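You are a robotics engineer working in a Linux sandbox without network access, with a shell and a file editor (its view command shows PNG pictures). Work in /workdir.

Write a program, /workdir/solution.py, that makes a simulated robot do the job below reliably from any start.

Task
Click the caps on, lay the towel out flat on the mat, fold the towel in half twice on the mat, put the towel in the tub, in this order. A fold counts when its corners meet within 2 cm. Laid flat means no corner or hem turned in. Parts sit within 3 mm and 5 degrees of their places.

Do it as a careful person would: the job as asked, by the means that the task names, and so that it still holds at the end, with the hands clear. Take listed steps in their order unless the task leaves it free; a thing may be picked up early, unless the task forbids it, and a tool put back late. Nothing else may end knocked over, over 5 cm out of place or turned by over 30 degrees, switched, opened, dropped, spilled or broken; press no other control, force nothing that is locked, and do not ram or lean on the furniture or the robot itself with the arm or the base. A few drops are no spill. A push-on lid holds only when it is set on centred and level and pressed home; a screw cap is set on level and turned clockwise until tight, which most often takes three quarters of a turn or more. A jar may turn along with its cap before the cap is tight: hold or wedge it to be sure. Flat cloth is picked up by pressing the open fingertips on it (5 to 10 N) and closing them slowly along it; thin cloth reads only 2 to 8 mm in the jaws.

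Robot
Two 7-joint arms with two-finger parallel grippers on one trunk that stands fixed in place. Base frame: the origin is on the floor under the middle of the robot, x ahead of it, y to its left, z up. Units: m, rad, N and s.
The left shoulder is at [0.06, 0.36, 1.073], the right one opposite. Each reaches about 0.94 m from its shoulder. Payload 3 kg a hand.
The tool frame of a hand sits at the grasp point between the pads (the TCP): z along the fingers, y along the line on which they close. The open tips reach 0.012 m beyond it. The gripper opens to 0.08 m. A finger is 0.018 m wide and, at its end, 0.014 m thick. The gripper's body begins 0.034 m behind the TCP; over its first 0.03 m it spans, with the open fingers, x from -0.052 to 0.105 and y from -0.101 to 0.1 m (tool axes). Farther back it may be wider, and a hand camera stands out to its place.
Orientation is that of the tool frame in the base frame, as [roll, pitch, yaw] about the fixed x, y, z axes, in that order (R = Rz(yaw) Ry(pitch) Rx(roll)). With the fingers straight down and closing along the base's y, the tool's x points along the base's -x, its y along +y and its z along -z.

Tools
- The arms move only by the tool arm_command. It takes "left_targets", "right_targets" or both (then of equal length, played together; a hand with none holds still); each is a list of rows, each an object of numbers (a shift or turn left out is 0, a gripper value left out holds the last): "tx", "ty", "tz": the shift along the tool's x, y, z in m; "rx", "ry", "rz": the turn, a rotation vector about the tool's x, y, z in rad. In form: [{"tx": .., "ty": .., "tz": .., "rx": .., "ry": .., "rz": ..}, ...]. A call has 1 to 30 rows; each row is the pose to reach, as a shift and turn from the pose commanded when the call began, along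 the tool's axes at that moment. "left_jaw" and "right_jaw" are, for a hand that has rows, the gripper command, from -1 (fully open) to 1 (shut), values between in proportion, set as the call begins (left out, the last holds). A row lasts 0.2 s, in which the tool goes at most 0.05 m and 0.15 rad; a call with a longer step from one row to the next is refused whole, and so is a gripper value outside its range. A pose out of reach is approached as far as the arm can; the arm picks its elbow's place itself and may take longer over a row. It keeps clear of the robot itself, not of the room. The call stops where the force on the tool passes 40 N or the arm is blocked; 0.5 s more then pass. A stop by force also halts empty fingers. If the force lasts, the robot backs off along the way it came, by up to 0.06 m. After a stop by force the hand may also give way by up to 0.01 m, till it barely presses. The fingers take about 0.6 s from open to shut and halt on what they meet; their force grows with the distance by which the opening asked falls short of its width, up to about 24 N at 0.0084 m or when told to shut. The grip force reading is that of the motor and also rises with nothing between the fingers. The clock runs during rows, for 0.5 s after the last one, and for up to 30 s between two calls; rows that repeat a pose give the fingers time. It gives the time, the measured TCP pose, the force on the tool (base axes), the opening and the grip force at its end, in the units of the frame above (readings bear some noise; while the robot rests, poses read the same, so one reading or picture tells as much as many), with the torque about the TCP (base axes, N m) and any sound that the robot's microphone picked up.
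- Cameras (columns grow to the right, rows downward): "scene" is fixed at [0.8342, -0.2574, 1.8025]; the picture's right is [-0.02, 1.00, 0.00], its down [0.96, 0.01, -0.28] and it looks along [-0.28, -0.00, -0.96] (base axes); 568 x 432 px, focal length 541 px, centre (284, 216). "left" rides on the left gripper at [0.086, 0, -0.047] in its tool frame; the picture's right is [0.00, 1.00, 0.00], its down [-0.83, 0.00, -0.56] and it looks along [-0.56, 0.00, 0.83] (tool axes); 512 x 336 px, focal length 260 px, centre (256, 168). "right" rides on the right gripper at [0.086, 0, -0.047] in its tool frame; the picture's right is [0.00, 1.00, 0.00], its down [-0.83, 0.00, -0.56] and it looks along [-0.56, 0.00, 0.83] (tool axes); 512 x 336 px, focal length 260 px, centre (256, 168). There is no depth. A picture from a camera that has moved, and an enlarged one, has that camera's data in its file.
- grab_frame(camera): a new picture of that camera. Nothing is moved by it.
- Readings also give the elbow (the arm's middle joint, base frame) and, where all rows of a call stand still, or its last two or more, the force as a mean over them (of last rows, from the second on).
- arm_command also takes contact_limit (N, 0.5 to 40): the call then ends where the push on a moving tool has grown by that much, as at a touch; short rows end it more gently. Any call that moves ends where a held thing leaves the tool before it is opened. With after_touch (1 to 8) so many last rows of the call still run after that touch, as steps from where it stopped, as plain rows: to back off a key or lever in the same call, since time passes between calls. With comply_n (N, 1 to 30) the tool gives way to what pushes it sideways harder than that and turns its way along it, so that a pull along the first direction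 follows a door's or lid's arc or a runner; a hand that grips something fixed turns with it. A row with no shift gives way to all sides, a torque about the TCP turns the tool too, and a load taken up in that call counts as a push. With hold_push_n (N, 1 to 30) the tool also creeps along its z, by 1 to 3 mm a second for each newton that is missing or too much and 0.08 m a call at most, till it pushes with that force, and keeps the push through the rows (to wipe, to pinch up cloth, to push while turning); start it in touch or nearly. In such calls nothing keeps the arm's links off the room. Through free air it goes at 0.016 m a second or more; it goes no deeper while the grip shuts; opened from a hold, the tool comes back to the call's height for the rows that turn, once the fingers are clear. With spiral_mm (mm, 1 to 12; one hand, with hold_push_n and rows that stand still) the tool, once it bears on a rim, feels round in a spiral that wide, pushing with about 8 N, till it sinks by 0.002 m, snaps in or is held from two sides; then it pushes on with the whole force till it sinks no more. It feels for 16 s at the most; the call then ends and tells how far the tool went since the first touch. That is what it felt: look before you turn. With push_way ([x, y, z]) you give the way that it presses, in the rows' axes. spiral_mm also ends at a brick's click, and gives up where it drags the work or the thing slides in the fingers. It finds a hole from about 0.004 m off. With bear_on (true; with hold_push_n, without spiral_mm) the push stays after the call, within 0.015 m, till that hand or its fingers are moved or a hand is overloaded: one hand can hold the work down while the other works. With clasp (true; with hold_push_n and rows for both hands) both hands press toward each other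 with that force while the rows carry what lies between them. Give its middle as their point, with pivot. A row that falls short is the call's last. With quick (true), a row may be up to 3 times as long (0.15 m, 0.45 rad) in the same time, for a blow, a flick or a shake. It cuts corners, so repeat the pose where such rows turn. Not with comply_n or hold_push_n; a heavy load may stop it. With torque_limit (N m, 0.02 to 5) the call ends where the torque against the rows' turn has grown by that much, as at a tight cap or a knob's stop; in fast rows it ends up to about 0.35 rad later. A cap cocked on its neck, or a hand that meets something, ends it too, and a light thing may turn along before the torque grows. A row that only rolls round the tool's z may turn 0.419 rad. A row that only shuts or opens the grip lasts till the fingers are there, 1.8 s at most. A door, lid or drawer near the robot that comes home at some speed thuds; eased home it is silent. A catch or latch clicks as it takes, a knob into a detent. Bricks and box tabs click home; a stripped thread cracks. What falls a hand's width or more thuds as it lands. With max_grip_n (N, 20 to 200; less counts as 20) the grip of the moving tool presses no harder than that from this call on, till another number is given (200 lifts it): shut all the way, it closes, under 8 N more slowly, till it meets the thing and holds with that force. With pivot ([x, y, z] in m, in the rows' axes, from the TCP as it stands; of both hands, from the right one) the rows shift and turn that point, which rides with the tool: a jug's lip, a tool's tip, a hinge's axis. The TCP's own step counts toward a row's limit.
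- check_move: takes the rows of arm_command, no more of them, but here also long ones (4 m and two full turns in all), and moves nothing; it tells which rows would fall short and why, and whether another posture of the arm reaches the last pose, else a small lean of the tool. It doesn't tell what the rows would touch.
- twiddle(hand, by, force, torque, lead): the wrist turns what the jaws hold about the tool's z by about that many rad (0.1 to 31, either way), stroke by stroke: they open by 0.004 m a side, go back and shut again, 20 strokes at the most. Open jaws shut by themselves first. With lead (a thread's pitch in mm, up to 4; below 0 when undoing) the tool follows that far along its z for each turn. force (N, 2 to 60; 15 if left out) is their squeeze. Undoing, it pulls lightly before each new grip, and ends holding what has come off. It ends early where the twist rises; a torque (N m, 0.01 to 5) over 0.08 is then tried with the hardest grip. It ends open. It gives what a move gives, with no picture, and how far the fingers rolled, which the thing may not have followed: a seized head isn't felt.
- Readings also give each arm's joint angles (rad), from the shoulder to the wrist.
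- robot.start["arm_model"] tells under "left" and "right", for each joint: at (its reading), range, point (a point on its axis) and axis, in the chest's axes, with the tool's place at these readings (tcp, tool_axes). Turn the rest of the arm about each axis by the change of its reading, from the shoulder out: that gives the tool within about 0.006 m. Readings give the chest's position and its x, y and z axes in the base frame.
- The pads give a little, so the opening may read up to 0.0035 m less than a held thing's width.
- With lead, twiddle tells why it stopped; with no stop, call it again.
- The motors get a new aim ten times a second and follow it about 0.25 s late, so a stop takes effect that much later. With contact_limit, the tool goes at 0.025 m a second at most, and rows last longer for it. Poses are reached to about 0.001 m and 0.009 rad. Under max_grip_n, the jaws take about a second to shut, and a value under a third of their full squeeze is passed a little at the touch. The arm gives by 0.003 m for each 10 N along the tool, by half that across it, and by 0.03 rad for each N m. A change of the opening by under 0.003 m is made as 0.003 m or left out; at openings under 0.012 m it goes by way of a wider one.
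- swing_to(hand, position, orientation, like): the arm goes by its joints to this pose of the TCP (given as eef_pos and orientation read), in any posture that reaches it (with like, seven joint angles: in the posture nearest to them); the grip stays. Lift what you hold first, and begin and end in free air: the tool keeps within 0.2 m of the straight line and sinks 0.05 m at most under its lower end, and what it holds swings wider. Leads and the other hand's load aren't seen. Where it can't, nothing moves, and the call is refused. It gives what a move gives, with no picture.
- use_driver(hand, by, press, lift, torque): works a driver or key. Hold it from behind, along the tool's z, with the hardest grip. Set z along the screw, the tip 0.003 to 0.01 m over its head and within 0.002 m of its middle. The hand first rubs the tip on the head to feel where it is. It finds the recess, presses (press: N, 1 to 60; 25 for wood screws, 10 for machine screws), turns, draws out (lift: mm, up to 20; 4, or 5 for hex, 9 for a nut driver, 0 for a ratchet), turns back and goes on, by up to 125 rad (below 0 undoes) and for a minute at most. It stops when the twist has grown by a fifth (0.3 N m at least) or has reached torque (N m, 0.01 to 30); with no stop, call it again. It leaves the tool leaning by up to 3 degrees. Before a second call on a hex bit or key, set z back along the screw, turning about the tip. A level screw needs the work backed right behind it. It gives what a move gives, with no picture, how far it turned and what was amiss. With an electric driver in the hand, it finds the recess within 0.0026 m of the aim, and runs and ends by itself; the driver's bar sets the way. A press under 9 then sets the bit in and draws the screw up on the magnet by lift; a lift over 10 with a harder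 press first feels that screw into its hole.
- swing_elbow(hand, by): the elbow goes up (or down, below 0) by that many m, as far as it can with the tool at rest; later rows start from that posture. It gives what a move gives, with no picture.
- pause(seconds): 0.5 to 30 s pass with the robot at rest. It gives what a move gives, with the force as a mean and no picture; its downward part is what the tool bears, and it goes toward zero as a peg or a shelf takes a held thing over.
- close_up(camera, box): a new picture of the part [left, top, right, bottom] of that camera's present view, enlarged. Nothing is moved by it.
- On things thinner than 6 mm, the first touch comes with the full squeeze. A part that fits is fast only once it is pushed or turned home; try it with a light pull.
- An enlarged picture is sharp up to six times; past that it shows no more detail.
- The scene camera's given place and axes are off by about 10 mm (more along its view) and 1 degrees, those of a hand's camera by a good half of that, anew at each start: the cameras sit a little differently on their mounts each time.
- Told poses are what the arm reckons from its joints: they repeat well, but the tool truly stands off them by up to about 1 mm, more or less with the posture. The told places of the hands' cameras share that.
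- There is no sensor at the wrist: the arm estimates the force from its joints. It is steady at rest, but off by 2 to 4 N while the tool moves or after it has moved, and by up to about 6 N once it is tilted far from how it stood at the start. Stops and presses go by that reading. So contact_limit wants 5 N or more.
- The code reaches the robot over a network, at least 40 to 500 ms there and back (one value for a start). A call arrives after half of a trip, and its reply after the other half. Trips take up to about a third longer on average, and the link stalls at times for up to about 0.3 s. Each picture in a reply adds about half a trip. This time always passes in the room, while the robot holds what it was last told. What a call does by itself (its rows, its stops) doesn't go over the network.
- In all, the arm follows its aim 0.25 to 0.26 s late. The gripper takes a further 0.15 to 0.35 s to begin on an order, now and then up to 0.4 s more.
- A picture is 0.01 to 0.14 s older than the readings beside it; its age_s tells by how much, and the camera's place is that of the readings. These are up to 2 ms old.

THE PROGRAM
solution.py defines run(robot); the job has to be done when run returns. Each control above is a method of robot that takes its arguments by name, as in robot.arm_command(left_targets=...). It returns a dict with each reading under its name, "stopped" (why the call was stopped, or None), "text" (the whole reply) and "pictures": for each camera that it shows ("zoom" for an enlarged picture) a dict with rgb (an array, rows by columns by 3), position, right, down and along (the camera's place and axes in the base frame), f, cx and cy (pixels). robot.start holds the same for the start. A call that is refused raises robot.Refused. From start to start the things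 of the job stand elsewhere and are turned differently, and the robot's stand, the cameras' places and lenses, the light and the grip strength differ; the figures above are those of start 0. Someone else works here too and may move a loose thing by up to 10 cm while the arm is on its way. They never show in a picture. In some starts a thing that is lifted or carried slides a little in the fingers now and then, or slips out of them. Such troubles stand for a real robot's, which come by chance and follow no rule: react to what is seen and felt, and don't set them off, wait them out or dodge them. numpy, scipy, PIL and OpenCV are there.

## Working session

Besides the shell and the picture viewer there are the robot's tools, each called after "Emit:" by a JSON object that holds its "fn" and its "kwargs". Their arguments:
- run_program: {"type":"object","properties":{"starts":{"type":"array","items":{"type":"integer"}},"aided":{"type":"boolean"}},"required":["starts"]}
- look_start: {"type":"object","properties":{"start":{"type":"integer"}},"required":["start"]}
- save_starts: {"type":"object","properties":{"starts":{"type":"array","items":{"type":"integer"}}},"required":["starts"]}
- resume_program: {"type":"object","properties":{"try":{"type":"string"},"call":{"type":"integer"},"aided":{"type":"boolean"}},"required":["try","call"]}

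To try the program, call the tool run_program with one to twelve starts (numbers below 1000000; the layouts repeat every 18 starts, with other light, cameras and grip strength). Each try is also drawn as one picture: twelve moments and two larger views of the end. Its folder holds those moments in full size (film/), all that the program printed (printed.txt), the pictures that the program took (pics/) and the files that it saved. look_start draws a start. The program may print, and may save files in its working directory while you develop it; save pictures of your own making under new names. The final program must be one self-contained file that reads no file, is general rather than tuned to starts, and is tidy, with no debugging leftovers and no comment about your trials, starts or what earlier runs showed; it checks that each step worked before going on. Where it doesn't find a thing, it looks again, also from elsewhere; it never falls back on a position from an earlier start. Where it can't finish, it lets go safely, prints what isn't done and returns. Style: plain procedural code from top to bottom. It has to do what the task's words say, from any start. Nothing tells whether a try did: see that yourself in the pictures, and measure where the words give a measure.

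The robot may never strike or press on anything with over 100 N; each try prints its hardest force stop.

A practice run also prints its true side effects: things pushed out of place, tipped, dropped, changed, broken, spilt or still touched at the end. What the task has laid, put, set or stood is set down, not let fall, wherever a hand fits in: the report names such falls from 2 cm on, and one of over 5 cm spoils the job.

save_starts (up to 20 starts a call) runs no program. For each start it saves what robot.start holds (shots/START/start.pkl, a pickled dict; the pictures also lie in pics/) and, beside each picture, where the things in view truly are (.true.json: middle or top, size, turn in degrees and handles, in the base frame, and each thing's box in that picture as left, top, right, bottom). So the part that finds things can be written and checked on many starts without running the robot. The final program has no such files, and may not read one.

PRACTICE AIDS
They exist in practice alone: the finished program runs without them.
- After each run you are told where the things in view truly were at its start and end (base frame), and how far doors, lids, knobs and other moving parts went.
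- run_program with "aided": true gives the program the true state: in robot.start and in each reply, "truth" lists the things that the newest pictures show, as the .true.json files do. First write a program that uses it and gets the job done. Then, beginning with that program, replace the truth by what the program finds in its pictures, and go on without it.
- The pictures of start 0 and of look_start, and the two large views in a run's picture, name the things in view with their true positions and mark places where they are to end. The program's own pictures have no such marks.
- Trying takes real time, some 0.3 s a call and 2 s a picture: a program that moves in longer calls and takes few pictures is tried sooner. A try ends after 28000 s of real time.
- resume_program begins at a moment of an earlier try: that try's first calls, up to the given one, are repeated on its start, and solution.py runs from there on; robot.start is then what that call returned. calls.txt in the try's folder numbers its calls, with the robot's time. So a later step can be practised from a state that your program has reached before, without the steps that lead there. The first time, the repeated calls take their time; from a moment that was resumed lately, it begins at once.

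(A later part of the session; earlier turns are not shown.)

```bash
cd /workdir; cat src/b_caps.py; cat dev/notes.sh dev/mont.py dev/fl.py dev/lg.py; ls runs | tail -30; ls shots cache
```

```text
# ---------------------------------------------------------------- finding caps and ports

CAP_RADIUS = 0.010
CAP_HEIGHT = 0.017
PORT_TOP = 0.7875
CAP_HOLD = 0.757                # height of the TCP at a cap on the table
CAP_SEATED = 0.7925             # and with that cap home on its port
LEANS = (0.0, 0.2, -0.2, 0.35, -0.35, 0.5)
PORT_PLACES = 0.038 * np.array([-1.5, -0.5, 0.5, 1.5])
MANIFOLD = np.array([[-0.075, 0.075, -0.02, 0.02, 0.77],
                     *([place - 0.01, place + 0.01, -0.01, 0.01, 0.793] for place in PORT_PLACES)])


def yellow(view):
    """Where a picture shows the yellow of the caps or the brass of the ports."""
    r, g, b = channels(view)
    return (np.minimum(r, g) - b > 0.22 * np.maximum(r, g) + 4) & (g > 0.68 * r) & (g < 1.1 * r)


def disc_mean(image, radius, inner=0.0):
    """The mean of an image over a disc or ring (in cells) round each point."""
    span = np.arange(-int(radius), int(radius) + 1)
    distance = np.hypot(*np.meshgrid(span, span))
    kernel = np.float32((distance <= radius) & (distance >= inner))
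    return cv2.filter2D(np.float32(image), -1, kernel / kernel.sum(), borderType=cv2.BORDER_CONSTANT)


def cylinder_mask(view, xy, low, high, radius):
    """The pixels that an upright cylinder covers."""
    rim = xy + radius * toward(np.linspace(0, 2 * np.pi, 16, endpoint=False)).T
    pixels = project(view, np.vstack([np.c_[rim, [z] * 16] for z in (low, high)]))
    mask = np.zeros(view.rgb.shape[:2], np.uint8)
    return cv2.fillConvexPoly(mask, cv2.convexHull(np.int32(np.clip(pixels, -1e4, 1e4) * 8)), 1, shift=3) > 0


def find_bore(view, near, within=0.004):
    """The middle of an open port's dark bore near a point, or None."""
    cell, half = 0.00025, within + 0.008
    corner = near - half
    r, g, _ = channels(view)
    light = from_above(view, r + g, corner, (2 * half,) * 2, PORT_TOP, cell)
    core, rim = disc_mean(light, 0.002 / cell), disc_mean(light, 0.0062 / cell, 0.0046 / cell)
    offsets = np.stack(np.indices(light.shape), -1) * cell - half
    darkness = np.where(np.linalg.norm(offsets, axis=-1) < within, core / (rim + 1), 9)
    best = np.unravel_index(darkness.argmin(), light.shape)
    if darkness[best] > 0.6 or core[best] == 0:
        return None
    middle = offsets[best]
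    for _ in range(3):
        inside = np.linalg.norm(offsets - middle, axis=-1) < 0.0046
        middle = offsets[inside & (light < 0.7 * core[best] + 0.3 * rim[best])].mean(0)
    return near + middle


def row_of_ports(spots):
    """The places of four evenly spaced ports that lie nearest to four spots."""
    return np.mean(spots, 0) + np.outer(PORT_PLACES, unit(PORT_PLACES @ spots))


def find_ports(view):
    """Find the manifold as an evenly spaced row of four yellow spots; tells which ports are open."""
    cell, corner = 0.001, W.mat + [-0.3, -0.42]
    spots = from_above(view, np.float32(yellow(view)), corner, (0.56, 0.5), PORT_TOP - 0.008, cell)
    score = cv2.GaussianBlur(disc_mean(spots, 9) - disc_mean(spots, 20, 14), (0, 0), 2)
    peaks = corner + cell * np.argwhere((score == cv2.dilate(score, np.ones((21, 21)))) & (score > 0.15))
    best, least = None, 0.006
    for a, b in itertools.combinations(peaks, 2):
        spots = peaks[np.linalg.norm(row_of_ports([a, a, b, b])[:, None] - peaks, axis=-1).argmin(1)]
        misfit = np.linalg.norm(row_of_ports(spots) - spots, axis=1).max()
        if "manifold" in W.things:
            misfit += min(0.002, 0.1 * np.linalg.norm(spots.mean(0) - W.things["manifold"][0])) - 0.002
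        if misfit < least:
            best, least = spots, misfit
    if best is None:
        return None
    bores = [find_bore(view, spot, 0.005) for spot in best]
    places = np.array([spot if bore is None else bore for spot, bore in zip(best, bores)])
    is_open = np.array([bore is not None for bore in bores])
    along = unit(PORT_PLACES @ places)
    middle = np.average(places - np.outer(PORT_PLACES, along), 0, 1 + 4 * is_open)
    W.things["manifold"] = (middle, heading(along), MANIFOLD)
    return is_open


def ports_now():
    middle, yaw, _ = W.things["manifold"]
    return middle + np.outer(PORT_PLACES, toward(yaw))


def find_caps(view, middle, reach, cell):
    """The loose caps within reach of a point: where a cap's foot and its top would both be yellow."""
    mask = yellow(view)
    for port in ports_now():
        mask &= ~cylinder_mask(view, port, 0.768, 0.793, 0.0115)
    if has_cap():
        tcp = measured("right")[0]
        mask &= ~cylinder_mask(view, tcp[:2], tcp[2] - 0.02, tcp[2] + 0.005, 0.018)
    corner, score = middle - reach - 0.014, 0.0
    for z in (TABLE + 0.001, TABLE + CAP_HEIGHT - 0.002):
        plane = from_above(view, np.float32(mask), corner, (2 * reach + 0.028,) * 2, z, cell)
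        score += disc_mean(plane, 0.0095 / cell) - 0.2 * disc_mean(plane, 0.013 / cell, 0.011 / cell)
    places = corner + cell * np.stack(np.indices(score.shape), -1)
    offsets = places - W.mat
    score[(abs(places - middle).max(-1) > reach) | (offsets[..., 0] > 0.2)
          | ((offsets[..., 0] > 0.135) & (abs(offsets[..., 1] + 0.27) < 0.06))] = 0
    caps = []
    while score.max() > 1.4:
        near = np.linalg.norm(places - places[np.unravel_index(score.argmax(), score.shape)], axis=-1)
        caps.append(places[(near < 0.004) & (score > score.max() - 0.03)].mean(0))
        score[near < 0.017] = 0
    return caps


# ---------------------------------------------------------------- capping

def survey():
    """Look over the right part of the bench; returns the open ports and the loose caps."""
    caps, is_open = [], None
    for offset, yaw, distance, slant in (((-0.03, -0.24), 0.0, 0.34, 0.2), ((-0.03, -0.26), -1.4, 0.33, 0.4),
                                         ((0.0, -0.12), 0.3, 0.4, 0.4)):
        travel("right", looking("right", W.mat + offset, yaw, distance, slant))
        view = look("right")
        if find_ports(view) is None:
            continue
        seen = find_ports(close_look("right", np.c_[ports_now(), [PORT_TOP] * 4], 20))
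        is_open = is_open if seen is None else seen
        caps += [xy for xy in find_caps(view, W.mat + [-0.05, -0.12], 0.3, 0.001)
                 if all(np.linalg.norm(xy - cap) > 0.012 for cap in caps)]
        if is_open is not None and len(caps) + has_cap() == is_open.sum():
            break
    if is_open is None:
        raise Unfinished("the manifold was not found")
    return list(ports_now()[is_open]), caps


def has_cap():
    return 0.015 < opening("right") < 0.023


def holding(hold, above=0.0):
    """The pose of the right hand for a hold on a cap: it leans about its closing line."""
    return pose_at(hold.xy - hold.shy * toward(hold.yaw), hold.z + 0.006 * abs(hold.lean) + above,
                   hold.yaw, hold.lean * toward(hold.yaw))


def holds_at(xy, z, others, shy=0.0):
    """For each lean, the roomiest hold on a cap among others; `shy` keeps the pads back from its middle."""
    post = np.array([[-0.008, 0.008, -0.008, 0.008, TABLE + CAP_HEIGHT if z < 0.77 else 0.793]])
    things = [(other, 0.0, post) for other in others if np.linalg.norm(other - xy) > 0.01]
    if z < 0.77:
        things.append(W.things["manifold"])
    best = []
    for lean in LEANS:
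        options = []
        for tuck in (0.0, 0.1, 0.2):
            holds = [SimpleNamespace(xy=xy, z=z, shy=shy, lean=lean, yaw=yaw, tuck=tuck)
                     for yaw in np.arange(-2.9, 3.0, 0.125)]
            for hold, space in zip(holds, room("right", [holding(hold) for hold in holds], 0.034, things, tuck)):
                hold.merit = min(space, 0.012) - 0.0005 * abs(hold.yaw) - 0.004 * abs(lean) - 0.007 * tuck
            options += holds
        best.append(max(options, key=lambda hold: hold.merit))
    return best


def go_over(hold, above, gap=None):
    travel("right", holding(hold), gap, 0.825, hold.tuck, above)


def take_cap(hold):
    """Look at a cap from close by and grip it; tells whether it is in the fingers."""
    go_over(hold, 0.06, 0.034)
    seen = find_caps(close_look("right", [[*hold.xy, 0.75]], 70), hold.xy, 0.005, 0.00025)
    say('seen', [xy - hold.xy for xy in seen])
    if not seen or abs(seen[0] - hold.xy).max() > 0.0045:
        return False
    hold.xy = seen[0]
    if not move({"right": [holding(hold, 0.04), holding(hold)]}, step=0.005, contact_limit=8):
        stand(["right"], gap=0.0, max_grip_n=200)
    show('took', 'right')
    move({"right": holding(hold, 0.06)}, step=0.025, gaps=None if has_cap() else {"right": 0.034})
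    return has_cap()


def let_go_of_cap():
    stand(["right"], gap=0.03)
    move({"right": raised(pose_of("right"), 0.04)})


def set_cap_down(taken, caps):
    """Stand the cap that is in the fingers on a free place of the mat."""
    spots = [W.mat + (x, y) for x in (0.0, -0.08, 0.06) for y in (-0.08, -0.03, 0.02)]
    spot = max(spots, key=lambda xy: min(0.14, *np.linalg.norm(np.array([*caps, *ports_now()]) - xy, axis=1)))
    hold = holds_at(spot, taken.z, caps)[LEANS.index(taken.lean)]
    go_over(hold, 0.02)
    move({"right": holding(hold, -0.003)}, step=0.002, contact_limit=5)
    let_go_of_cap()


def press_down(**options):
    stand(["right"], 10, hold_push_n=26, push_way=(-measured("right")[1][2]).tolist(), **options)
    show('pressed %s %d' % (options, W.snaps), 'right')


def push_cap_on(hold):
    """Find the port's bore from close by, set the held cap on it and press until it snaps."""
    go_over(hold, 0.033)
    bore = find_bore(close_look("right", [[*hold.xy, PORT_TOP]], 45), hold.xy, 0.008)
    say('bore', None if bore is None else bore - hold.xy)
    if bore is None or not has_cap():
        return
    hold.xy, snaps = bore, W.snaps
    if move({"right": [holding(hold, 0.018), holding(hold, -0.008)]}, step=0.002, contact_limit=7):
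        show('touch %d' % W.snaps, 'right')
        if pose_of("right")[2] > holding(hold, 0.006)[2]:
            press_down(spiral_mm=4)
        if W.snaps == snaps and pose_of("right")[2] < holding(hold, 0.006)[2]:
            press_down()
    if W.snaps > snaps:
        let_go_of_cap()
    else:
        move({"right": holding(hold, 0.04)}, step=0.01)


def press_caps_home():
    """Press on every cap with shut fingertips."""
    for port in ports_now():
        hold = max(holds_at(port, 0.805, ports_now()), key=lambda hold: hold.merit)
        go_over(hold, 0.02, 0.0)
        if move({"right": holding(hold, -0.007)}, step=0.002, contact_limit=7):
            press_down()
        move({"right": holding(hold, 0.025)})


def cap_the_ports():
    taken = None
    park("left")
    for _ in range(16):
        ports, caps = survey()
        say('survey', len(ports), np.array(caps).round(3).tolist(), W.snaps, has_cap())
        if has_cap():
            set_cap_down(taken, caps)
            continue
        if not ports or not caps:
            break
        sets = holds_at(min(ports, key=lambda xy: xy[1]), CAP_SEATED, ports_now())
        enough = min(0.003, max(hold.merit for hold in sets) - 0.002)
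        pairs = [pair for cap in caps for pair in zip(holds_at(cap, CAP_HOLD, caps), sets)]
        taken, seat = max(pairs, key=lambda pair: min(pair[0].merit, pair[1].merit) + 0.1 * pair[0].merit)
        hemmed_in = [cap for cap in caps if abs(cap - W.mat).max() > 0.13]
        if not hemmed_in or (taken.merit > 0.002 and seat.merit > enough):
            say('plan', taken, seat)
            if take_cap(taken):
                push_cap_on(seat)
        else:
            taken = max((hold for cap in hemmed_in for shy in (0.0, 0.004)
                         for hold in holds_at(cap, CAP_HOLD + 0.004, caps, shy)), key=lambda hold: hold.merit)
            say('aside', taken)
            if take_cap(taken):
                set_cap_down(taken, caps)
    if ports:
        raise Unfinished(f"{len(ports)} of the ports have no cap")
    if W.snaps < len(PORT_PLACES):
        press_caps_home()
#!/bin/bash
for d in "$@"; do echo == ${d#runs/}; grep -v "POSTURE\|\] lay 0.001" $d/notes.txt | grep -v "${SKIP:-zzzz}" | grep "${ONLY:-.}" | sed 's/^\[\([0-9]*\) [0-9]*s\]/\1/; s/  */ /g; s/\b0\.\([0-9]\)/.\1/g' | cut -c1-${CUT:-125}; done
import sys, glob
from PIL import Image, ImageDraw
def mont(files,out,cols=3,scale=1.0):
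    ims=[Image.open(f).convert('RGB') for f in files]
    if scale > 10:   # fit every picture into a cell this wide
        w=int(scale); h=int(scale*0.655); ims=[i.resize((int(i.width*min(w/i.width,h/i.height)),int(i.height*min(w/i.width,h/i.height))),Image.LANCZOS) for i in ims]
    else:
        w=int(max(i.width for i in ims)*scale); h=int(max(i.height for i in ims)*scale); ims=[i.resize((int(i.width*scale),int(i.height*scale)),Image.LANCZOS) for i in ims]
    rows=(len(ims)+cols-1)//cols
    M=Image.new('RGB',(w*cols,h*rows))
    for k,(i,f) in enumerate(zip(ims,files)):
        d=ImageDraw.Draw(i); t='/'.join(f.split('/')[-3:]).replace('pics/','').replace('runs/','').replace('_start','/').replace('.jpg','')
        d.rectangle([0,0,6*len(t)+4,12],fill=(0,0,0)); d.text((2,0),t,fill=(255,255,0))
        M.paste(i,(w*(k%cols),h*(k//cols)))
    M.save(out)
if __name__=='__main__':
    cols=int(sys.argv[1]); scale=float(sys.argv[2])
    mont(sys.argv[3:],'/workdir/pics/m.png',cols,scale)
import json,sys,numpy as np
run=sys.argv[1]; a,b=map(int,sys.argv[2:4])
L=[json.loads(l) for l in open(f'/workdir/runs/{run}/log.jsonl')]
for e in L[a:b+1]:
    r=e['r'];kw=e['kw']
    if e['call']!='arm_command': continue
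    s=''
    for side in ('left','right'):
        t=kw.get(side+'_targets')
        if t: s+=' | %s z%.1f F%s g%.1f %s'%(side[0],(r[side+'_eef_pos'][2]-.752)*1e3,np.round(r[side+'_contact_force']).astype(int),r[side+'_finger_gap']*1e3,(len(t),np.round([t[-1].get(k,0)*1e3 for k in('tx','ty','tz')]).astype(int).tolist()))
    print(e['n'],'%.1f'%r['t'],s,(r['stopped'] or '')[:50])
import json,sys,numpy as np
run=sys.argv[1]; a,b=map(int,sys.argv[2:4])
L=[json.loads(l) for l in open(f'/workdir/runs/{run}/log.jsonl')]
for l in L[a:b+1]:
    kw=l['kw']; r=l['r']
    sides=[s for s in('left','right') if s+'_targets' in kw or kw.get('hand')==s]
    o={k:v for k,v in kw.items() if 'targets' not in k and k not in('position','orientation','like')}
    print(l['n'],l['call'],'t%.1f'%r.get('t',0),str(o)[:110], (r.get('stopped') or '')[:int(sys.argv[4]) if len(sys.argv)>4 else 30])
    for s in sides: print('    ',s[0],np.round(r[s+'_eef_pos'],4),'F',np.round(r[s+'_contact_force'],1),'g',r[s+'_finger_gap'],r.get(s+'_finger_force'), np.round(r[s+'_orientation'],2))
022_start0
022_start1
022_start10
022_start11
022_start13
022_start15
022_start17
022_start2
022_start4
022_start6
022_start8
022_start9
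023_start0
024_start0
025_start0
026_start0
027_start0
028_start0
029_start0
030_start0
031_start0
032_start0
033_start0
034_start0
035_start0
036_start0
037_start0
038_start0
039_start0
040_start0
cache:
0.pkl
1.pkl
10.pkl
11.pkl
13.pkl
15.pkl
17.pkl
2.pkl
4.pkl
6.pkl
8.pkl
9.pkl

shots:
0
1
10
11
12
13
14
15
16
17
2
3
4
5
6
7
8
9
```

```bash
cd /workdir; for s in 4 9 10 11 13 15 17; do echo "== $s"; grep -v "^.*ODD" runs/022_start$s/notes.txt | grep -E "SEEN|pair|true  |hang|lay|FAILED|UNFIN|CRASH" | cut -c1-190; done
```

```text
== 4
[26 42s] SEEN 0.264 [0.135 0.166 0.136 0.181] [0.013 0.023 0.009 0.018] (179,386:70) (47,235:0) (82,198:0) (135,361:0) (88,346:0) (215,270:0) (57,332:0) (124,350:0) (46,271:0) (154,212:0) (2
[26 42s] true  (97,287,1) (77,212,3) (64,239,19) (178,388,1) open 0.28
[46 85s] SEEN 0.370 [0.348 0.152 0.409 0.074] [0.036 0.058 0.048 0.003] (137,325:0) (-90,80:1) (-95,93:0) (-82,12:74) (-55,76:0) (28,33:0) (102,314:0)
[46 85s] true  (17,150,2) (-84,14,17) (47,170,2) (136,330,2) open 0.38
[46 85s] pair 0.275 0.312 F (0,<x=(-0.21,0.11) lean=0 back=T length=0.285>)
[66 122s] true hang 0.315 (14,16,123) (-32,-218,232) (3,-71,215) (9,160,313) open 0.14
[66 122s] lay 0.001 <x=(-0.21,0.11) lean=0 back=T length=0.285>
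[79 150s] SEEN 0.532 [0.279 0.212 0.373 0.189] [0.041 0.036 0.015 0.108] (137,152:0) (88,-203:9) (-42,34:0) (131,-157:0) (-54,-3:0) (153,135:0) (116,-182:0)
[79 150s] true  (-29,15,3) (86,-205,5) (35,-87,2) (128,156,13) open 0.52
[102 203s] SEEN 0.383 [0.291 0.164 0.302 0.149] [0.007 0.014 0.045 0.027] (-154,57:0) (133,273:7) (-10,36:0) (63,107:0) (-122,45:0) (119,218:0) (36,70:0)
[102 203s] true  (16,105,7) (128,272,20) (46,188,8) (-161,54,13) open 0.39
[102 203s] pair 0.231 0.277 F (0,<x=(-0.21,0.11) lean=0 back=T length=0.285>)
[123 247s] true hang 0.261 (9,-111,277) (2,148,322) (-22,101,149) (3,-175,171) open 0.15
[123 247s] lay 0.001 <x=(-0.21,0.11) lean=0 back=T length=0.285>
[136 273s] SEEN 0.449 [0.245 0.159 0.283 0.139] [0.011 0.031 0.002 0.002] (129,139:0) (8,-165:0) (-9,103:0) (46,104:0) (124,-148:0) (145,-114:0) (96,126:0) (47,-169:0) (98,-161:0) (11,96:0)
[136 273s] true  (111,-114,2) (124,139,17) (-14,105,19) (13,-172,2) open 0.45
[136 273s] pair 0.143 0.270 T (0,<x=(0.16,-0.15) lean=0 back=T length=0.265>)
[157 312s] true hang 0.230 (-23,-104,74) (14,174,110) (5,141,342) (0,-132,311) open 0.12
[157 312s] lay -0.0009997 <x=(-0.17,0.13) lean=0.45 back=F length=0.265>
[186 364s] UNFINISHED the towel does not lie flat
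== 9
[7 7s] SEEN 0.266 [0.147 0.202 0.133 0.167] [0.037 0.032 0.005 0.013] (212,314:19) (33,228:0) (159,387:0) (101,195:0) (60,344:0) (104,367:0) (25,318:0) (92,350:0) (26,267:0) (125,385:0) (159
[7 7s] true  (78,288,1) (67,215,9) (64,234,12) (148,382,1) open 0.27
[27 45s] SEEN 0.316 [0.267 0.168 0.275 0.115] [0.015 0.094 0.022 0.043] (-33,162:0) (161,358:0) (-4,128:0) (18,114:0) (147,176:25) (86,340:0) (-19,193:0) (113,345:0) (0,218:0) (37,300:0) (16
[27 45s] true  (-35,161,2) (23,125,2) (60,229,33) (90,328,1) open 0.32
[48 85s] SEEN 0.306 [0.3   0.116 0.335 0.079] [0.033 0.015 0.014 0.033] (144,328:4) (-38,41:1) (-59,149:0) (4,71:0) (20,249:0) (-59,76:0) (150,271:0) (-32,196:0) (154,302:0)
[48 85s] true  (-39,36,2) (64,257,1) (129,285,1) (-62,144,9) open 0.33
[48 85s] pair 0.253 0.298 T (0,<x=(-0.2,0.12) lean=0 back=T length=0.265>)
[69 120s] true hang 0.324 (-1,-176,325) (33,91,245) (2,170,300) (-54,22,165) open 0.18
[69 120s] lay 0.001 <x=(-0.2,0.12) lean=0 back=T length=0.265>
[102 168s] SEEN 0.184 [0.103 0.134 0.139 0.212] [0.004 0.011 0.073 0.01 ] (-9,289:0) (-147,363:0) (-179,324:0) (-186,351:0) (-182,266:0) (-193,283:0) (-46,351:0) (-69,248:0) (-127,369:0) (-1
[102 168s] true  (-10,289,15) (-178,341,6) (-174,309,6) (-147,259,11) open 0.2
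[102 168s] UNFINISHED no part of the towel is within reach
== 10
[10 14s] SEEN 0.286 [0.158 0.199 0.129 0.168] [0.038 0.012 0.002 0.014] (161,388:79) (37,222:0) (97,189:0) (112,359:0) (67,343:0) (221,282:7) (107,353:0) (33,321:0) (169,226:0) (31,262:0)
[10 14s] true  (82,286,1) (70,211,4) (71,226,9) (162,392,1) open 0.29
[30 57s] SEEN 0.547 [0.354 0.178 0.339 0.151] [0.032 0.061 0.031 0.002] (128,338:10) (-106,12:84) (92,320:0) (137,170:0) (-108,149:0) (139,301:0)
[30 57s] true  (19,131,2) (-110,12,4) (28,187,2) (130,342,1) open 0.56
[30 57s] pair 0.291 0.303 T (0,<x=(0.16,-0.15) lean=0 back=T length=0.265>)
[50 97s] true hang 0.323 (-17,-57,226) (-7,-211,234) (-18,21,116) (1,199,317) open 0.16
[50 97s] lay 0.001 <x=(0.16,-0.15) lean=0 back=T length=0.265>
[76 137s] SEEN 0.627 [0.275 0.172 0.254 0.263] [0.025 0.011 0.009 0.001] (-195,182:0) (-71,-189:0) (32,31:58) (-217,-101:0) (-195,-128:0)
[76 137s] true  (-129,-56,2) (-70,-191,1) (35,32,3) (-197,186,3) open 0.63
[76 137s] pair 0.245 0.273 T None
[76 137s] pair 0.224 0.243 F (0,<x=(-0.21,0.11) lean=0 back=T length=0.285>)
[90 184s] SEEN 0.630 [0.276 0.175 0.253 0.262] [0.024 0.013 0.011 0.002] (-195,183:0) (-71,-188:0) (32,32:53) (-219,-97:0) (-193,-130:0)
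[90 184s] true  (-129,-56,2) (-70,-191,1) (35,32,3) (-197,186,3) open 0.63
[90 184s] pair 0.239 0.273 T None
[90 184s] pair 0.220 0.244 F (0,<x=(-0.21,0.11) lean=0 back=T length=0.285>)
[104 231s] SEEN 0.630 [0.276 0.174 0.254 0.263] [0.025 0.012 0.01  0.002] (-191,184:0) (-72,-188:0) (33,31:58) (-218,-101:0) (-194,-129:0)
[104 231s] true  (-129,-56,2) (-70,-191,1) (35,32,3) (-197,186,3) open 0.63
[104 231s] pair 0.249 0.272 T None
[104 231s] pair 0.222 0.243 F (0,<x=(-0.21,0.11) lean=0 back=T length=0.285>)
[118 277s] UNFINISHED the towel does not lie flat
== 11
[10 9s] SEEN 0.264 [0.172 0.15  0.177 0.141] [0.02  0.021 0.032 0.012] (213,322:0) (214,314:0) (145,439:75) (151,231:0) (94,254:0) (96,373:0) (65,346:0) (232,355:0) (73,295:0) (210,276:0) (2
[10 9s] true  (120,321,1) (110,273,17) (123,254,14) (145,444,1) open 0.28
[31 43s] SEEN 0.469 [0.35  0.153 0.386 0.17 ] [0.026 0.035 0.123 0.01 ] (91,304:0) (141,332:0) (-84,7:65) (18,246:0) (-97,134:0) (-16,218:0) (72,291:0) (50,52:0)
[31 43s] true  (19,143,4) (-85,5,2) (49,176,2) (140,335,9) open 0.47
[31 43s] pair 0.258 0.311 F (0,<x=(0.16,-0.15) lean=0 back=T length=0.285>)
[52 75s] true hang 0.339 (-2,-71,214) (7,-230,242) (12,13,136) (6,173,322) open 0.18
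[52 75s] lay -0.007665 <x=(-0.17,0.12) lean=0.45 back=F length=0.285>
[65 98s] SEEN 0.402 [0.322 0.117 0.388 0.139] [0.01  0.013 0.09  0.   ] (-162,169:0) (-37,10:1) (-99,-213:0) (-194,-102:0) (-89,-193:0)
[65 98s] true  (-136,-68,9) (-93,-216,2) (-36,13,5) (-161,172,2) open 0.42
[65 98s] pair 0.145 0.233 F None
[86 146s] SEEN 0.492 [0.357 0.159 0.355 0.137] [0.041 0.05  0.052 0.019] (139,340:0) (-71,9:42) (-11,223:0) (-81,93:0) (136,176:0)
[86 146s] true  (40,197,6) (-71,8,2) (49,214,1) (143,343,1) open 0.48
[86 146s] pair 0.176 0.190 F None
[86 146s] pair 0.169 0.267 F (0,<x=(-0.21,0.11) lean=0 back=T length=0.285>)
[108 176s] true hang 0.226 (10,18,95) (-1,-131,321) (9,122,211) (72,109,197) open 0.19
[108 176s] lay 0.001 <x=(-0.21,0.11) lean=0 back=T length=0.285>
[121 198s] SEEN 0.531 [0.259 0.265 0.26  0.16 ] [0.009 0.014 0.057 0.048] (115,-121:0) (121,196:1) (-84,12:77) (141,98:0) (141,61:0) (97,-102:0) (-8,151:0) (149,-64:0) (125,170:0) (144,35:0)
[121 198s] true  (-87,12,2) (118,-125,2) (75,129,2) (121,153,6) open 0.52
[121 198s] pair 0.165 0.241 F None
[143 241s] UNFINISHED the towel does not lie flat
== 13
[10 9s] SEEN 0.300 [0.154 0.202 0.144 0.175] [0.035 0.026 0.003 0.013] (70,267:0) (171,452:75) (135,239:0) (73,383:0) (240,349:0) (52,365:0) (237,382:0) (59,300:0) (202,287:0)
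[10 9s] true  (104,332,1) (87,273,27) (105,266,18) (173,456,1) open 0.31
[30 46s] SEEN 0.491 [0.342 0.183 0.379 0.135] [0.071 0.046 0.026 0.044] (73,297:0) (138,321:0) (-72,-7:82) (-99,145:0) (46,284:0) (32,25:0) (-19,220:0)
[30 46s] true  (24,167,4) (-76,-7,2) (31,179,2) (142,331,1) open 0.5
[30 46s] pair 0.242 0.315 F (0,<x=(-0.21,0.11) lean=0.45 back=T length=0.285>)
[50 80s] true hang 0.331 (-3,39,134) (6,-197,258) (10,-27,207) (1,200,310) open 0.16
[50 80s] lay 0.001 <x=(0.16,-0.15) lean=0 back=F length=0.285>
[63 105s] SEEN 0.375 [0.32  0.118 0.394 0.258] [0.01  0.04  0.188 0.   ] (-121,161:0) (-220,-179:0) (-21,26:83) (-191,130:1) (-136,-153:0) (-168,-176:0)
[63 105s] true  (-22,29,3) (-222,-183,5) (-91,-44,5) (-127,170,2) open 0.39
[63 105s] pair 0.200 0.250 T (0,<x=(0.16,-0.15) lean=0.45 back=F length=0.265>)
[83 146s] true hang 0.255 (-1,146,335) (1,-126,277) (-22,-11,179) (-34,67,73) open 0.14
[83 146s] lay 0.001 <x=(0.16,-0.15) lean=0.45 back=F length=0.265>
[108 176s] SEEN 0.190 [0.16  0.12  0.119 0.133] [0.013 0.014 0.009 0.019] (52,52:0) (51,114:1) (-89,104:0) (33,24:0) (-91,24:30) (-33,-1:0) (-62,149:0)
[108 176s] true  (28,21,2) (-51,130,55) (30,92,17) (-25,87,2) open 0.19
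[131 221s] SEEN 0.293 [0.26  0.113 0.261 0.116] [0.022 0.006 0.034 0.028] (-27,161:0) (-38,217:6) (28,144:0) (174,302:26) (155,378:0) (113,388:0) (55,141:0) (80,165:0) (95,203:0) (46,347:0) 
[131 221s] true  (93,317,17) (133,296,14) (84,169,2) (-35,178,2) open 0.32
[151 255s] UNFINISHED the towel does not lie flat
== 15
[7 7s] SEEN 0.270 [0.189 0.14  0.184 0.139] [0.023 0.02  0.039 0.018] (166,234:0) (116,257:0) (135,375:0) (258,402:0) (224,430:0) (99,351:0) (179,422:0) (156,397:0) (259,310:0) (101,287:0) (
[7 7s] true  (150,317,1) (152,243,3) (132,272,21) (211,417,1) open 0.28
[27 47s] SEEN 0.378 [0.339 0.115 0.351 0.104] [0.064 0.01  0.012 0.03 ] (36,47:35) (90,393:0) (86,62:1) (158,370:1) (139,276:0) (140,389:0) (-5,206:0) (-2,148:0)
[27 47s] true  (53,227,1) (34,44,2) (143,277,1) (102,371,2) open 0.39
[27 47s] pair 0.286 0.316 F (0,<x=(-0.21,0.11) lean=0 back=T length=0.285>)
[48 85s] true hang 0.316 (16,-51,170) (41,-189,290) (48,56,177) (17,165,274) open 0.18
[48 85s] lay 0.001 <x=(-0.21,0.11) lean=0 back=T length=0.285>
[61 117s] SEEN 0.474 [0.269 0.177 0.32  0.124] [0.019 0.008 0.012 0.018] (137,-173:3) (9,-72:0) (216,113:4) (90,-155:0) (150,159:0) (90,139:0) (7,-41:0)
[61 117s] true  (15,-58,2) (98,-141,2) (68,58,2) (129,129,2) open 0.47
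[61 117s] pair 0.166 0.298 T None
[80 152s] SEEN 0.339 [0.132 0.279 0.158 0.251] [0.019 0.023 0.015 0.023] (130,282:10) (-98,57:0) (117,135:1) (-120,81:0) (143,234:0) (-5,87:0)
[80 152s] true  (84,164,9) (123,230,1) (-38,81,2) (-99,56,10) open 0.35
[80 152s] pair 0.231 0.230 F None
[80 152s] pair 0.217 0.230 F None
[80 152s] pair 0.167 0.321 F (0,<x=(0.16,-0.15) lean=0 back=T length=0.285>)
[115 242s] true hang 0.299 (31,20,257) (1,132,318) (-30,11,147) (1,-165,334) open 0.26
[115 242s] lay 0.001 <x=(0.16,-0.15) lean=0 back=T length=0.285>
[128 265s] SEEN 0.405 [0.342 0.215 0.313 0.173] [0.022 0.169 0.018 0.025] (-157,-162:0) (-27,13:0) (-189,176:0) (-168,179:0) (-45,57:0)
[128 265s] true  (-74,41,9) (-186,149,6) (-26,10,3) (-157,-166,16) open 0.41
[150 312s] UNFINISHED the towel does not lie flat
== 17
[25 36s] SEEN 0.277 [0.136 0.185 0.137 0.186] [0.022 0.019 0.009 0.019] (156,460:84) (42,285:0) (93,256:0) (214,354:0) (44,385:2) (71,398:0) (35,364:0) (37,322:0) (169,292:0)
[25 36s] true  (88,341,1) (99,260,18) (66,310,25) (156,463,1) open 0.28
[45 81s] SEEN 0.545 [0.351 0.19  0.361 0.157] [0.066 0.043 0.047 0.03 ] (112,270:1) (-96,-52:87) (89,95:0) (24,256:0) (113,236:0) (-115,81:0) (32,-21:0) (71,48:0)
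[45 81s] true  (6,93,2) (-98,-54,5) (20,115,2) (125,280,1) open 0.55
[45 81s] pair 0.236 0.303 F (0,<x=(-0.21,0.11) lean=0 back=T length=0.285>)
[72 134s] true hang 0.300 (13,19,117) (17,-215,229) (-1,-77,229) (0,165,325) open 0.15
[72 134s] lay 0.001 <x=(-0.21,0.11) lean=0 back=T length=0.285>
[85 160s] SEEN 0.427 [0.298 0.12  0.291 0.216] [0.007 0.026 0.016 0.08 ] (107,153:0) (-43,14:37) (19,-165:0) (137,-143:0) (95,134:0) (129,122:0)
[85 160s] true  (-46,15,5) (33,-179,2) (76,-83,2) (107,155,11) open 0.42
[85 160s] pair 0.144 0.192 F None
[85 160s] pair 0.117 0.205 F None
[109 237s] SEEN 0.363 [0.548 0.1   0.371 0.228] [0.029 0.021 0.006 0.189] (118,269:0) (-101,-69:0) (-71,-67:0) (-9,218:0) (-110,56:0) (44,229:0)
[109 237s] true  (118,279,6) (12,96,4) (-105,-66,13) (25,86,2) open 0.39
[109 237s] pair 0.180 0.191 F None
[109 237s] pair 0.173 0.302 F None
[109 237s] pair 0.152 0.312 F (0,<x=(0.16,-0.15) lean=0 back=T length=0.285>)
[129 279s] true hang 0.329 (3,176,324) (-15,-67,207) (-9,-242,248) (-4,-9,140) open 0.17
[129 279s] lay -0.001885 <x=(-0.17,0.12) lean=0.45 back=F length=0.285>
[145 310s] SEEN 0.450 [0.257 0.245 0.306 0.126] [0.049 0.032 0.009 0.013] (-139,138:0) (-81,-236:0) (-7,0:16) (-204,27:0) (-142,-197:0) (-126,109:0)
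[145 310s] true  (-140,143,7) (-111,-73,3) (-92,-239,1) (-6,-1,2) open 0.47
[145 310s] pair 0.205 0.248 T (0,<x=(-0.2,0.12) lean=0.45 back=T length=0.265>)
[180 380s] true hang 0.231 (-16,76,75) (4,-134,163) (-12,-149,329) (-1,110,322) open 0.12
[180 380s] lay 0.001 <x=(-0.2,0.12) lean=0.45 back=T length=0.265>
[204 419s] UNFINISHED the towel does not lie flat
```

```bash
cd /workdir; python3 dev/mont.py 6 330 $(for s in 4 11 13 15 17; do ls runs/022_start$s/s*.jpg | grep -E "one|two|last|flat" | head -6; done); for s in 4 11 13 15 17; do ls runs/022_start$s/s*.jpg | grep -E "one|two|last|flat" | wc -l; done
```

```text
6
6
6
6
6
```

View /workdir/pics/m.png

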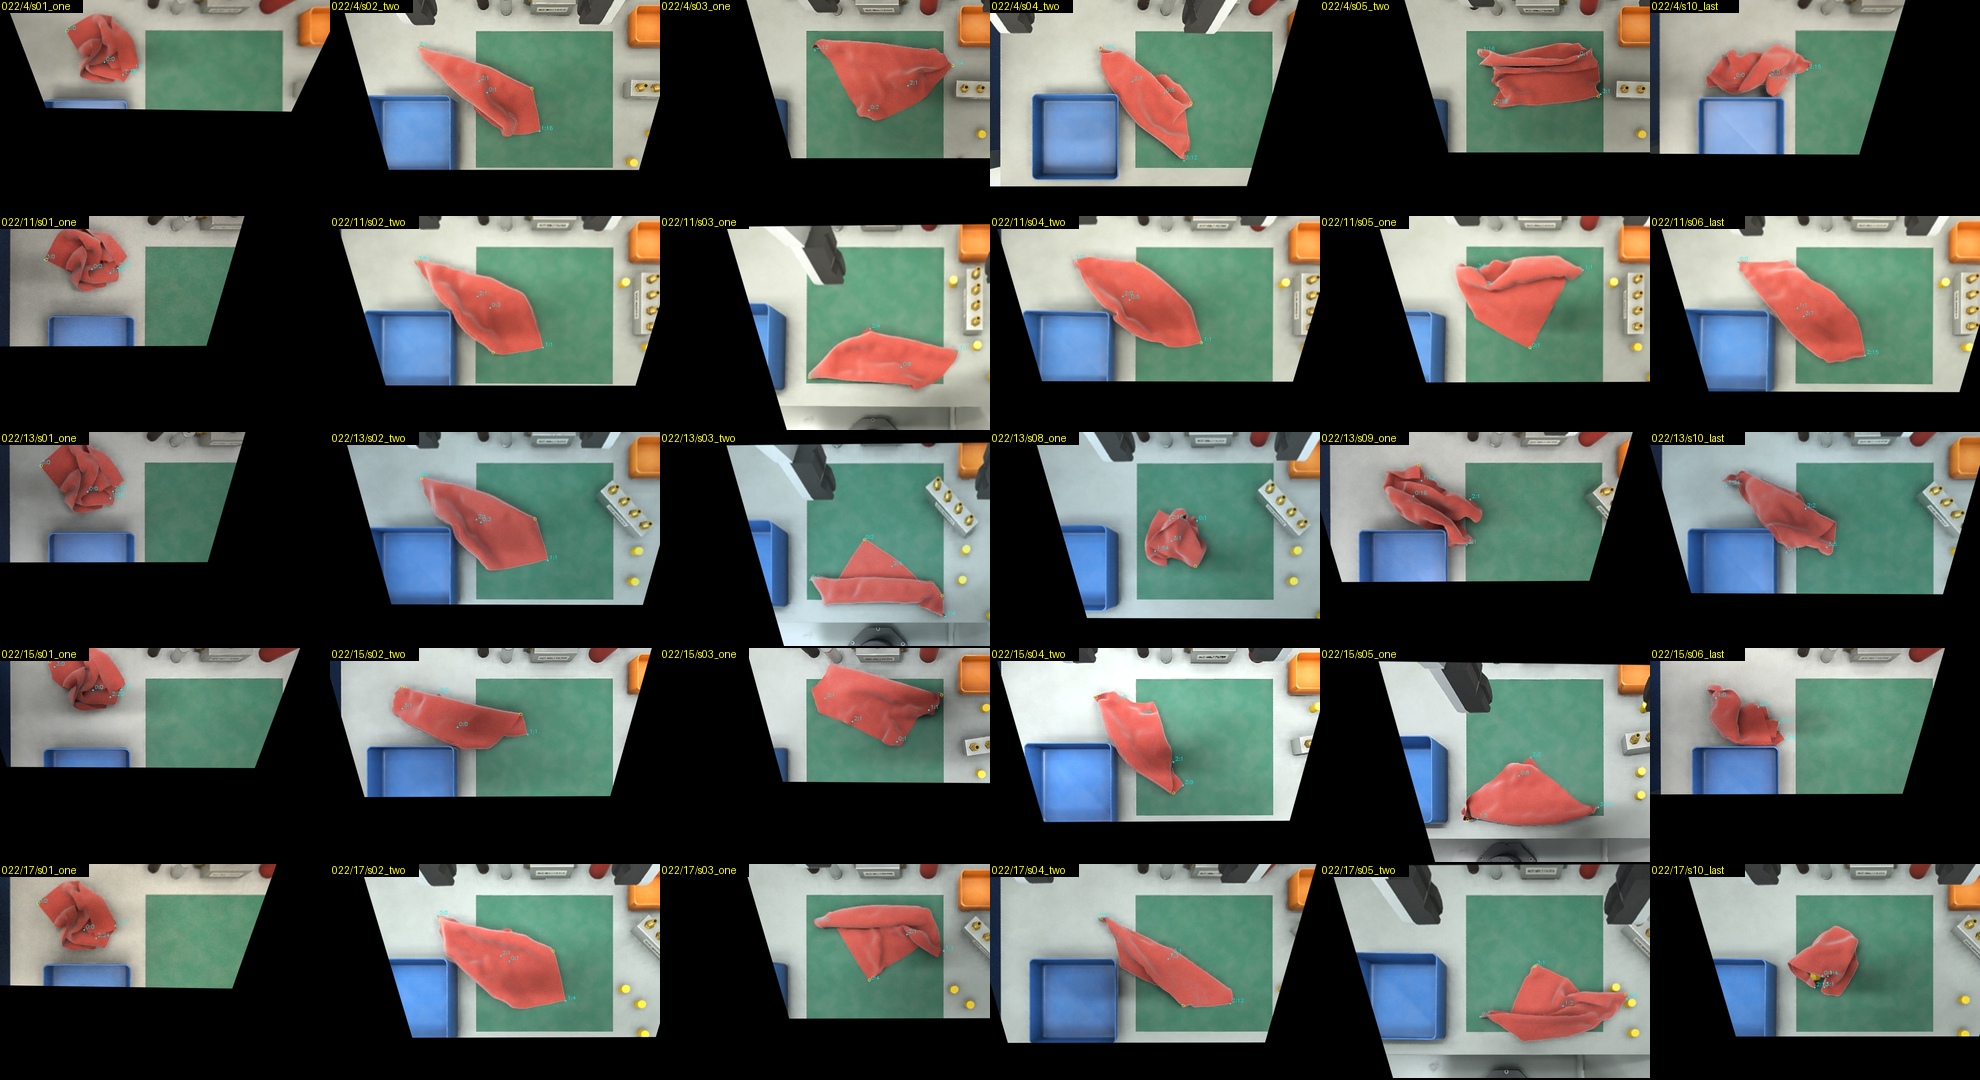

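```bash
cd /workdir; cat runs/037_start0/notes.txt | cut -c1-160; grep -h "pinched" runs/034_start0/notes.txt | cut -c1-120; grep -h "pinch " runs/022_start0/notes.txt | cut -c1-120; python3 dev/mont.py 3 600 runs/037_start0/s*.jpg
```

```text
[4 268s] scoop down r z2.9 F6.6 gap50.3 
[5 269s] closing r z2.5 F5.7 gap33.7 
[6 271s] closing r z2.9 F4.8 gap15.3 
[7 273s] closing r z3.1 F4.8 gap3.7 
[8 274s] shut r z3.1 F5.2 gap3.7 
[9 274s] true scoop (44,-134,2) (13,-133,16) (58,133,14) (51,149,12) open 0.46
[9 274s]    dist (34,267,283,269,284,17)
[11 278s] true over (52,85,47) (23,87,69) (58,133,14) (51,149,12) open 0.26
[11 278s]    dist (36,58,72,79,88,17)
[13 280s] true landed (49,86,22) (24,93,40) (58,133,14) (51,149,12) open 0.26
[13 280s]    dist (31,48,63,58,68,17)
[16 283s] true off (53,136,15) (30,161,20) (59,133,13) (51,150,11) open 0.26
[16 283s]    dist (34,7,14,40,25,18)
[20 288s] true end (53,136,15) (30,161,20) (59,133,13) (51,150,11) open 0.26
[20 288s]    dist (34,7,14,40,25,18)
[14 200s] pinched l z5.0 F5.1 gap2.0 
[14 200s] pinched r z4.8 F8.4 gap5.4 
[14 200s] true pinched (-128,-147,8) (120,-143,2) (111,147,14) (-142,144,2) open 0.88
[14 19s] pinch X [1. 3.] 0 lean0.2 l z2.3 F0.4 gap2.4 
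[35 60s] pinch X [-2.  3.] 0 lean0.0 l z1.5 F-0.2 gap2.7 
[43 72s] pinch R [2. 5.] 0 lean0.0 r z3.4 F6.7 gap4.1 
[69 122s] pinch X [ 3. -2.] 0 lean0.4 l z4.0 F-0.9 gap2.4 
[77 135s] pinch X [7. 3.] 0 lean0.2 r z1.9 F0.3 gap2.0 
[114 192s] pinch X [ 4. -7.] 0 lean0.2 l z2.9 F-1.0 gap2.0 
[122 204s] pinch X [2. 8.] 0 lean0.0 r z3.2 F1.2 gap0.0 
[128 213s] pinch X [-1.  6.] 4 lean0.0 r z1.6 F0.7 gap2.0 
```

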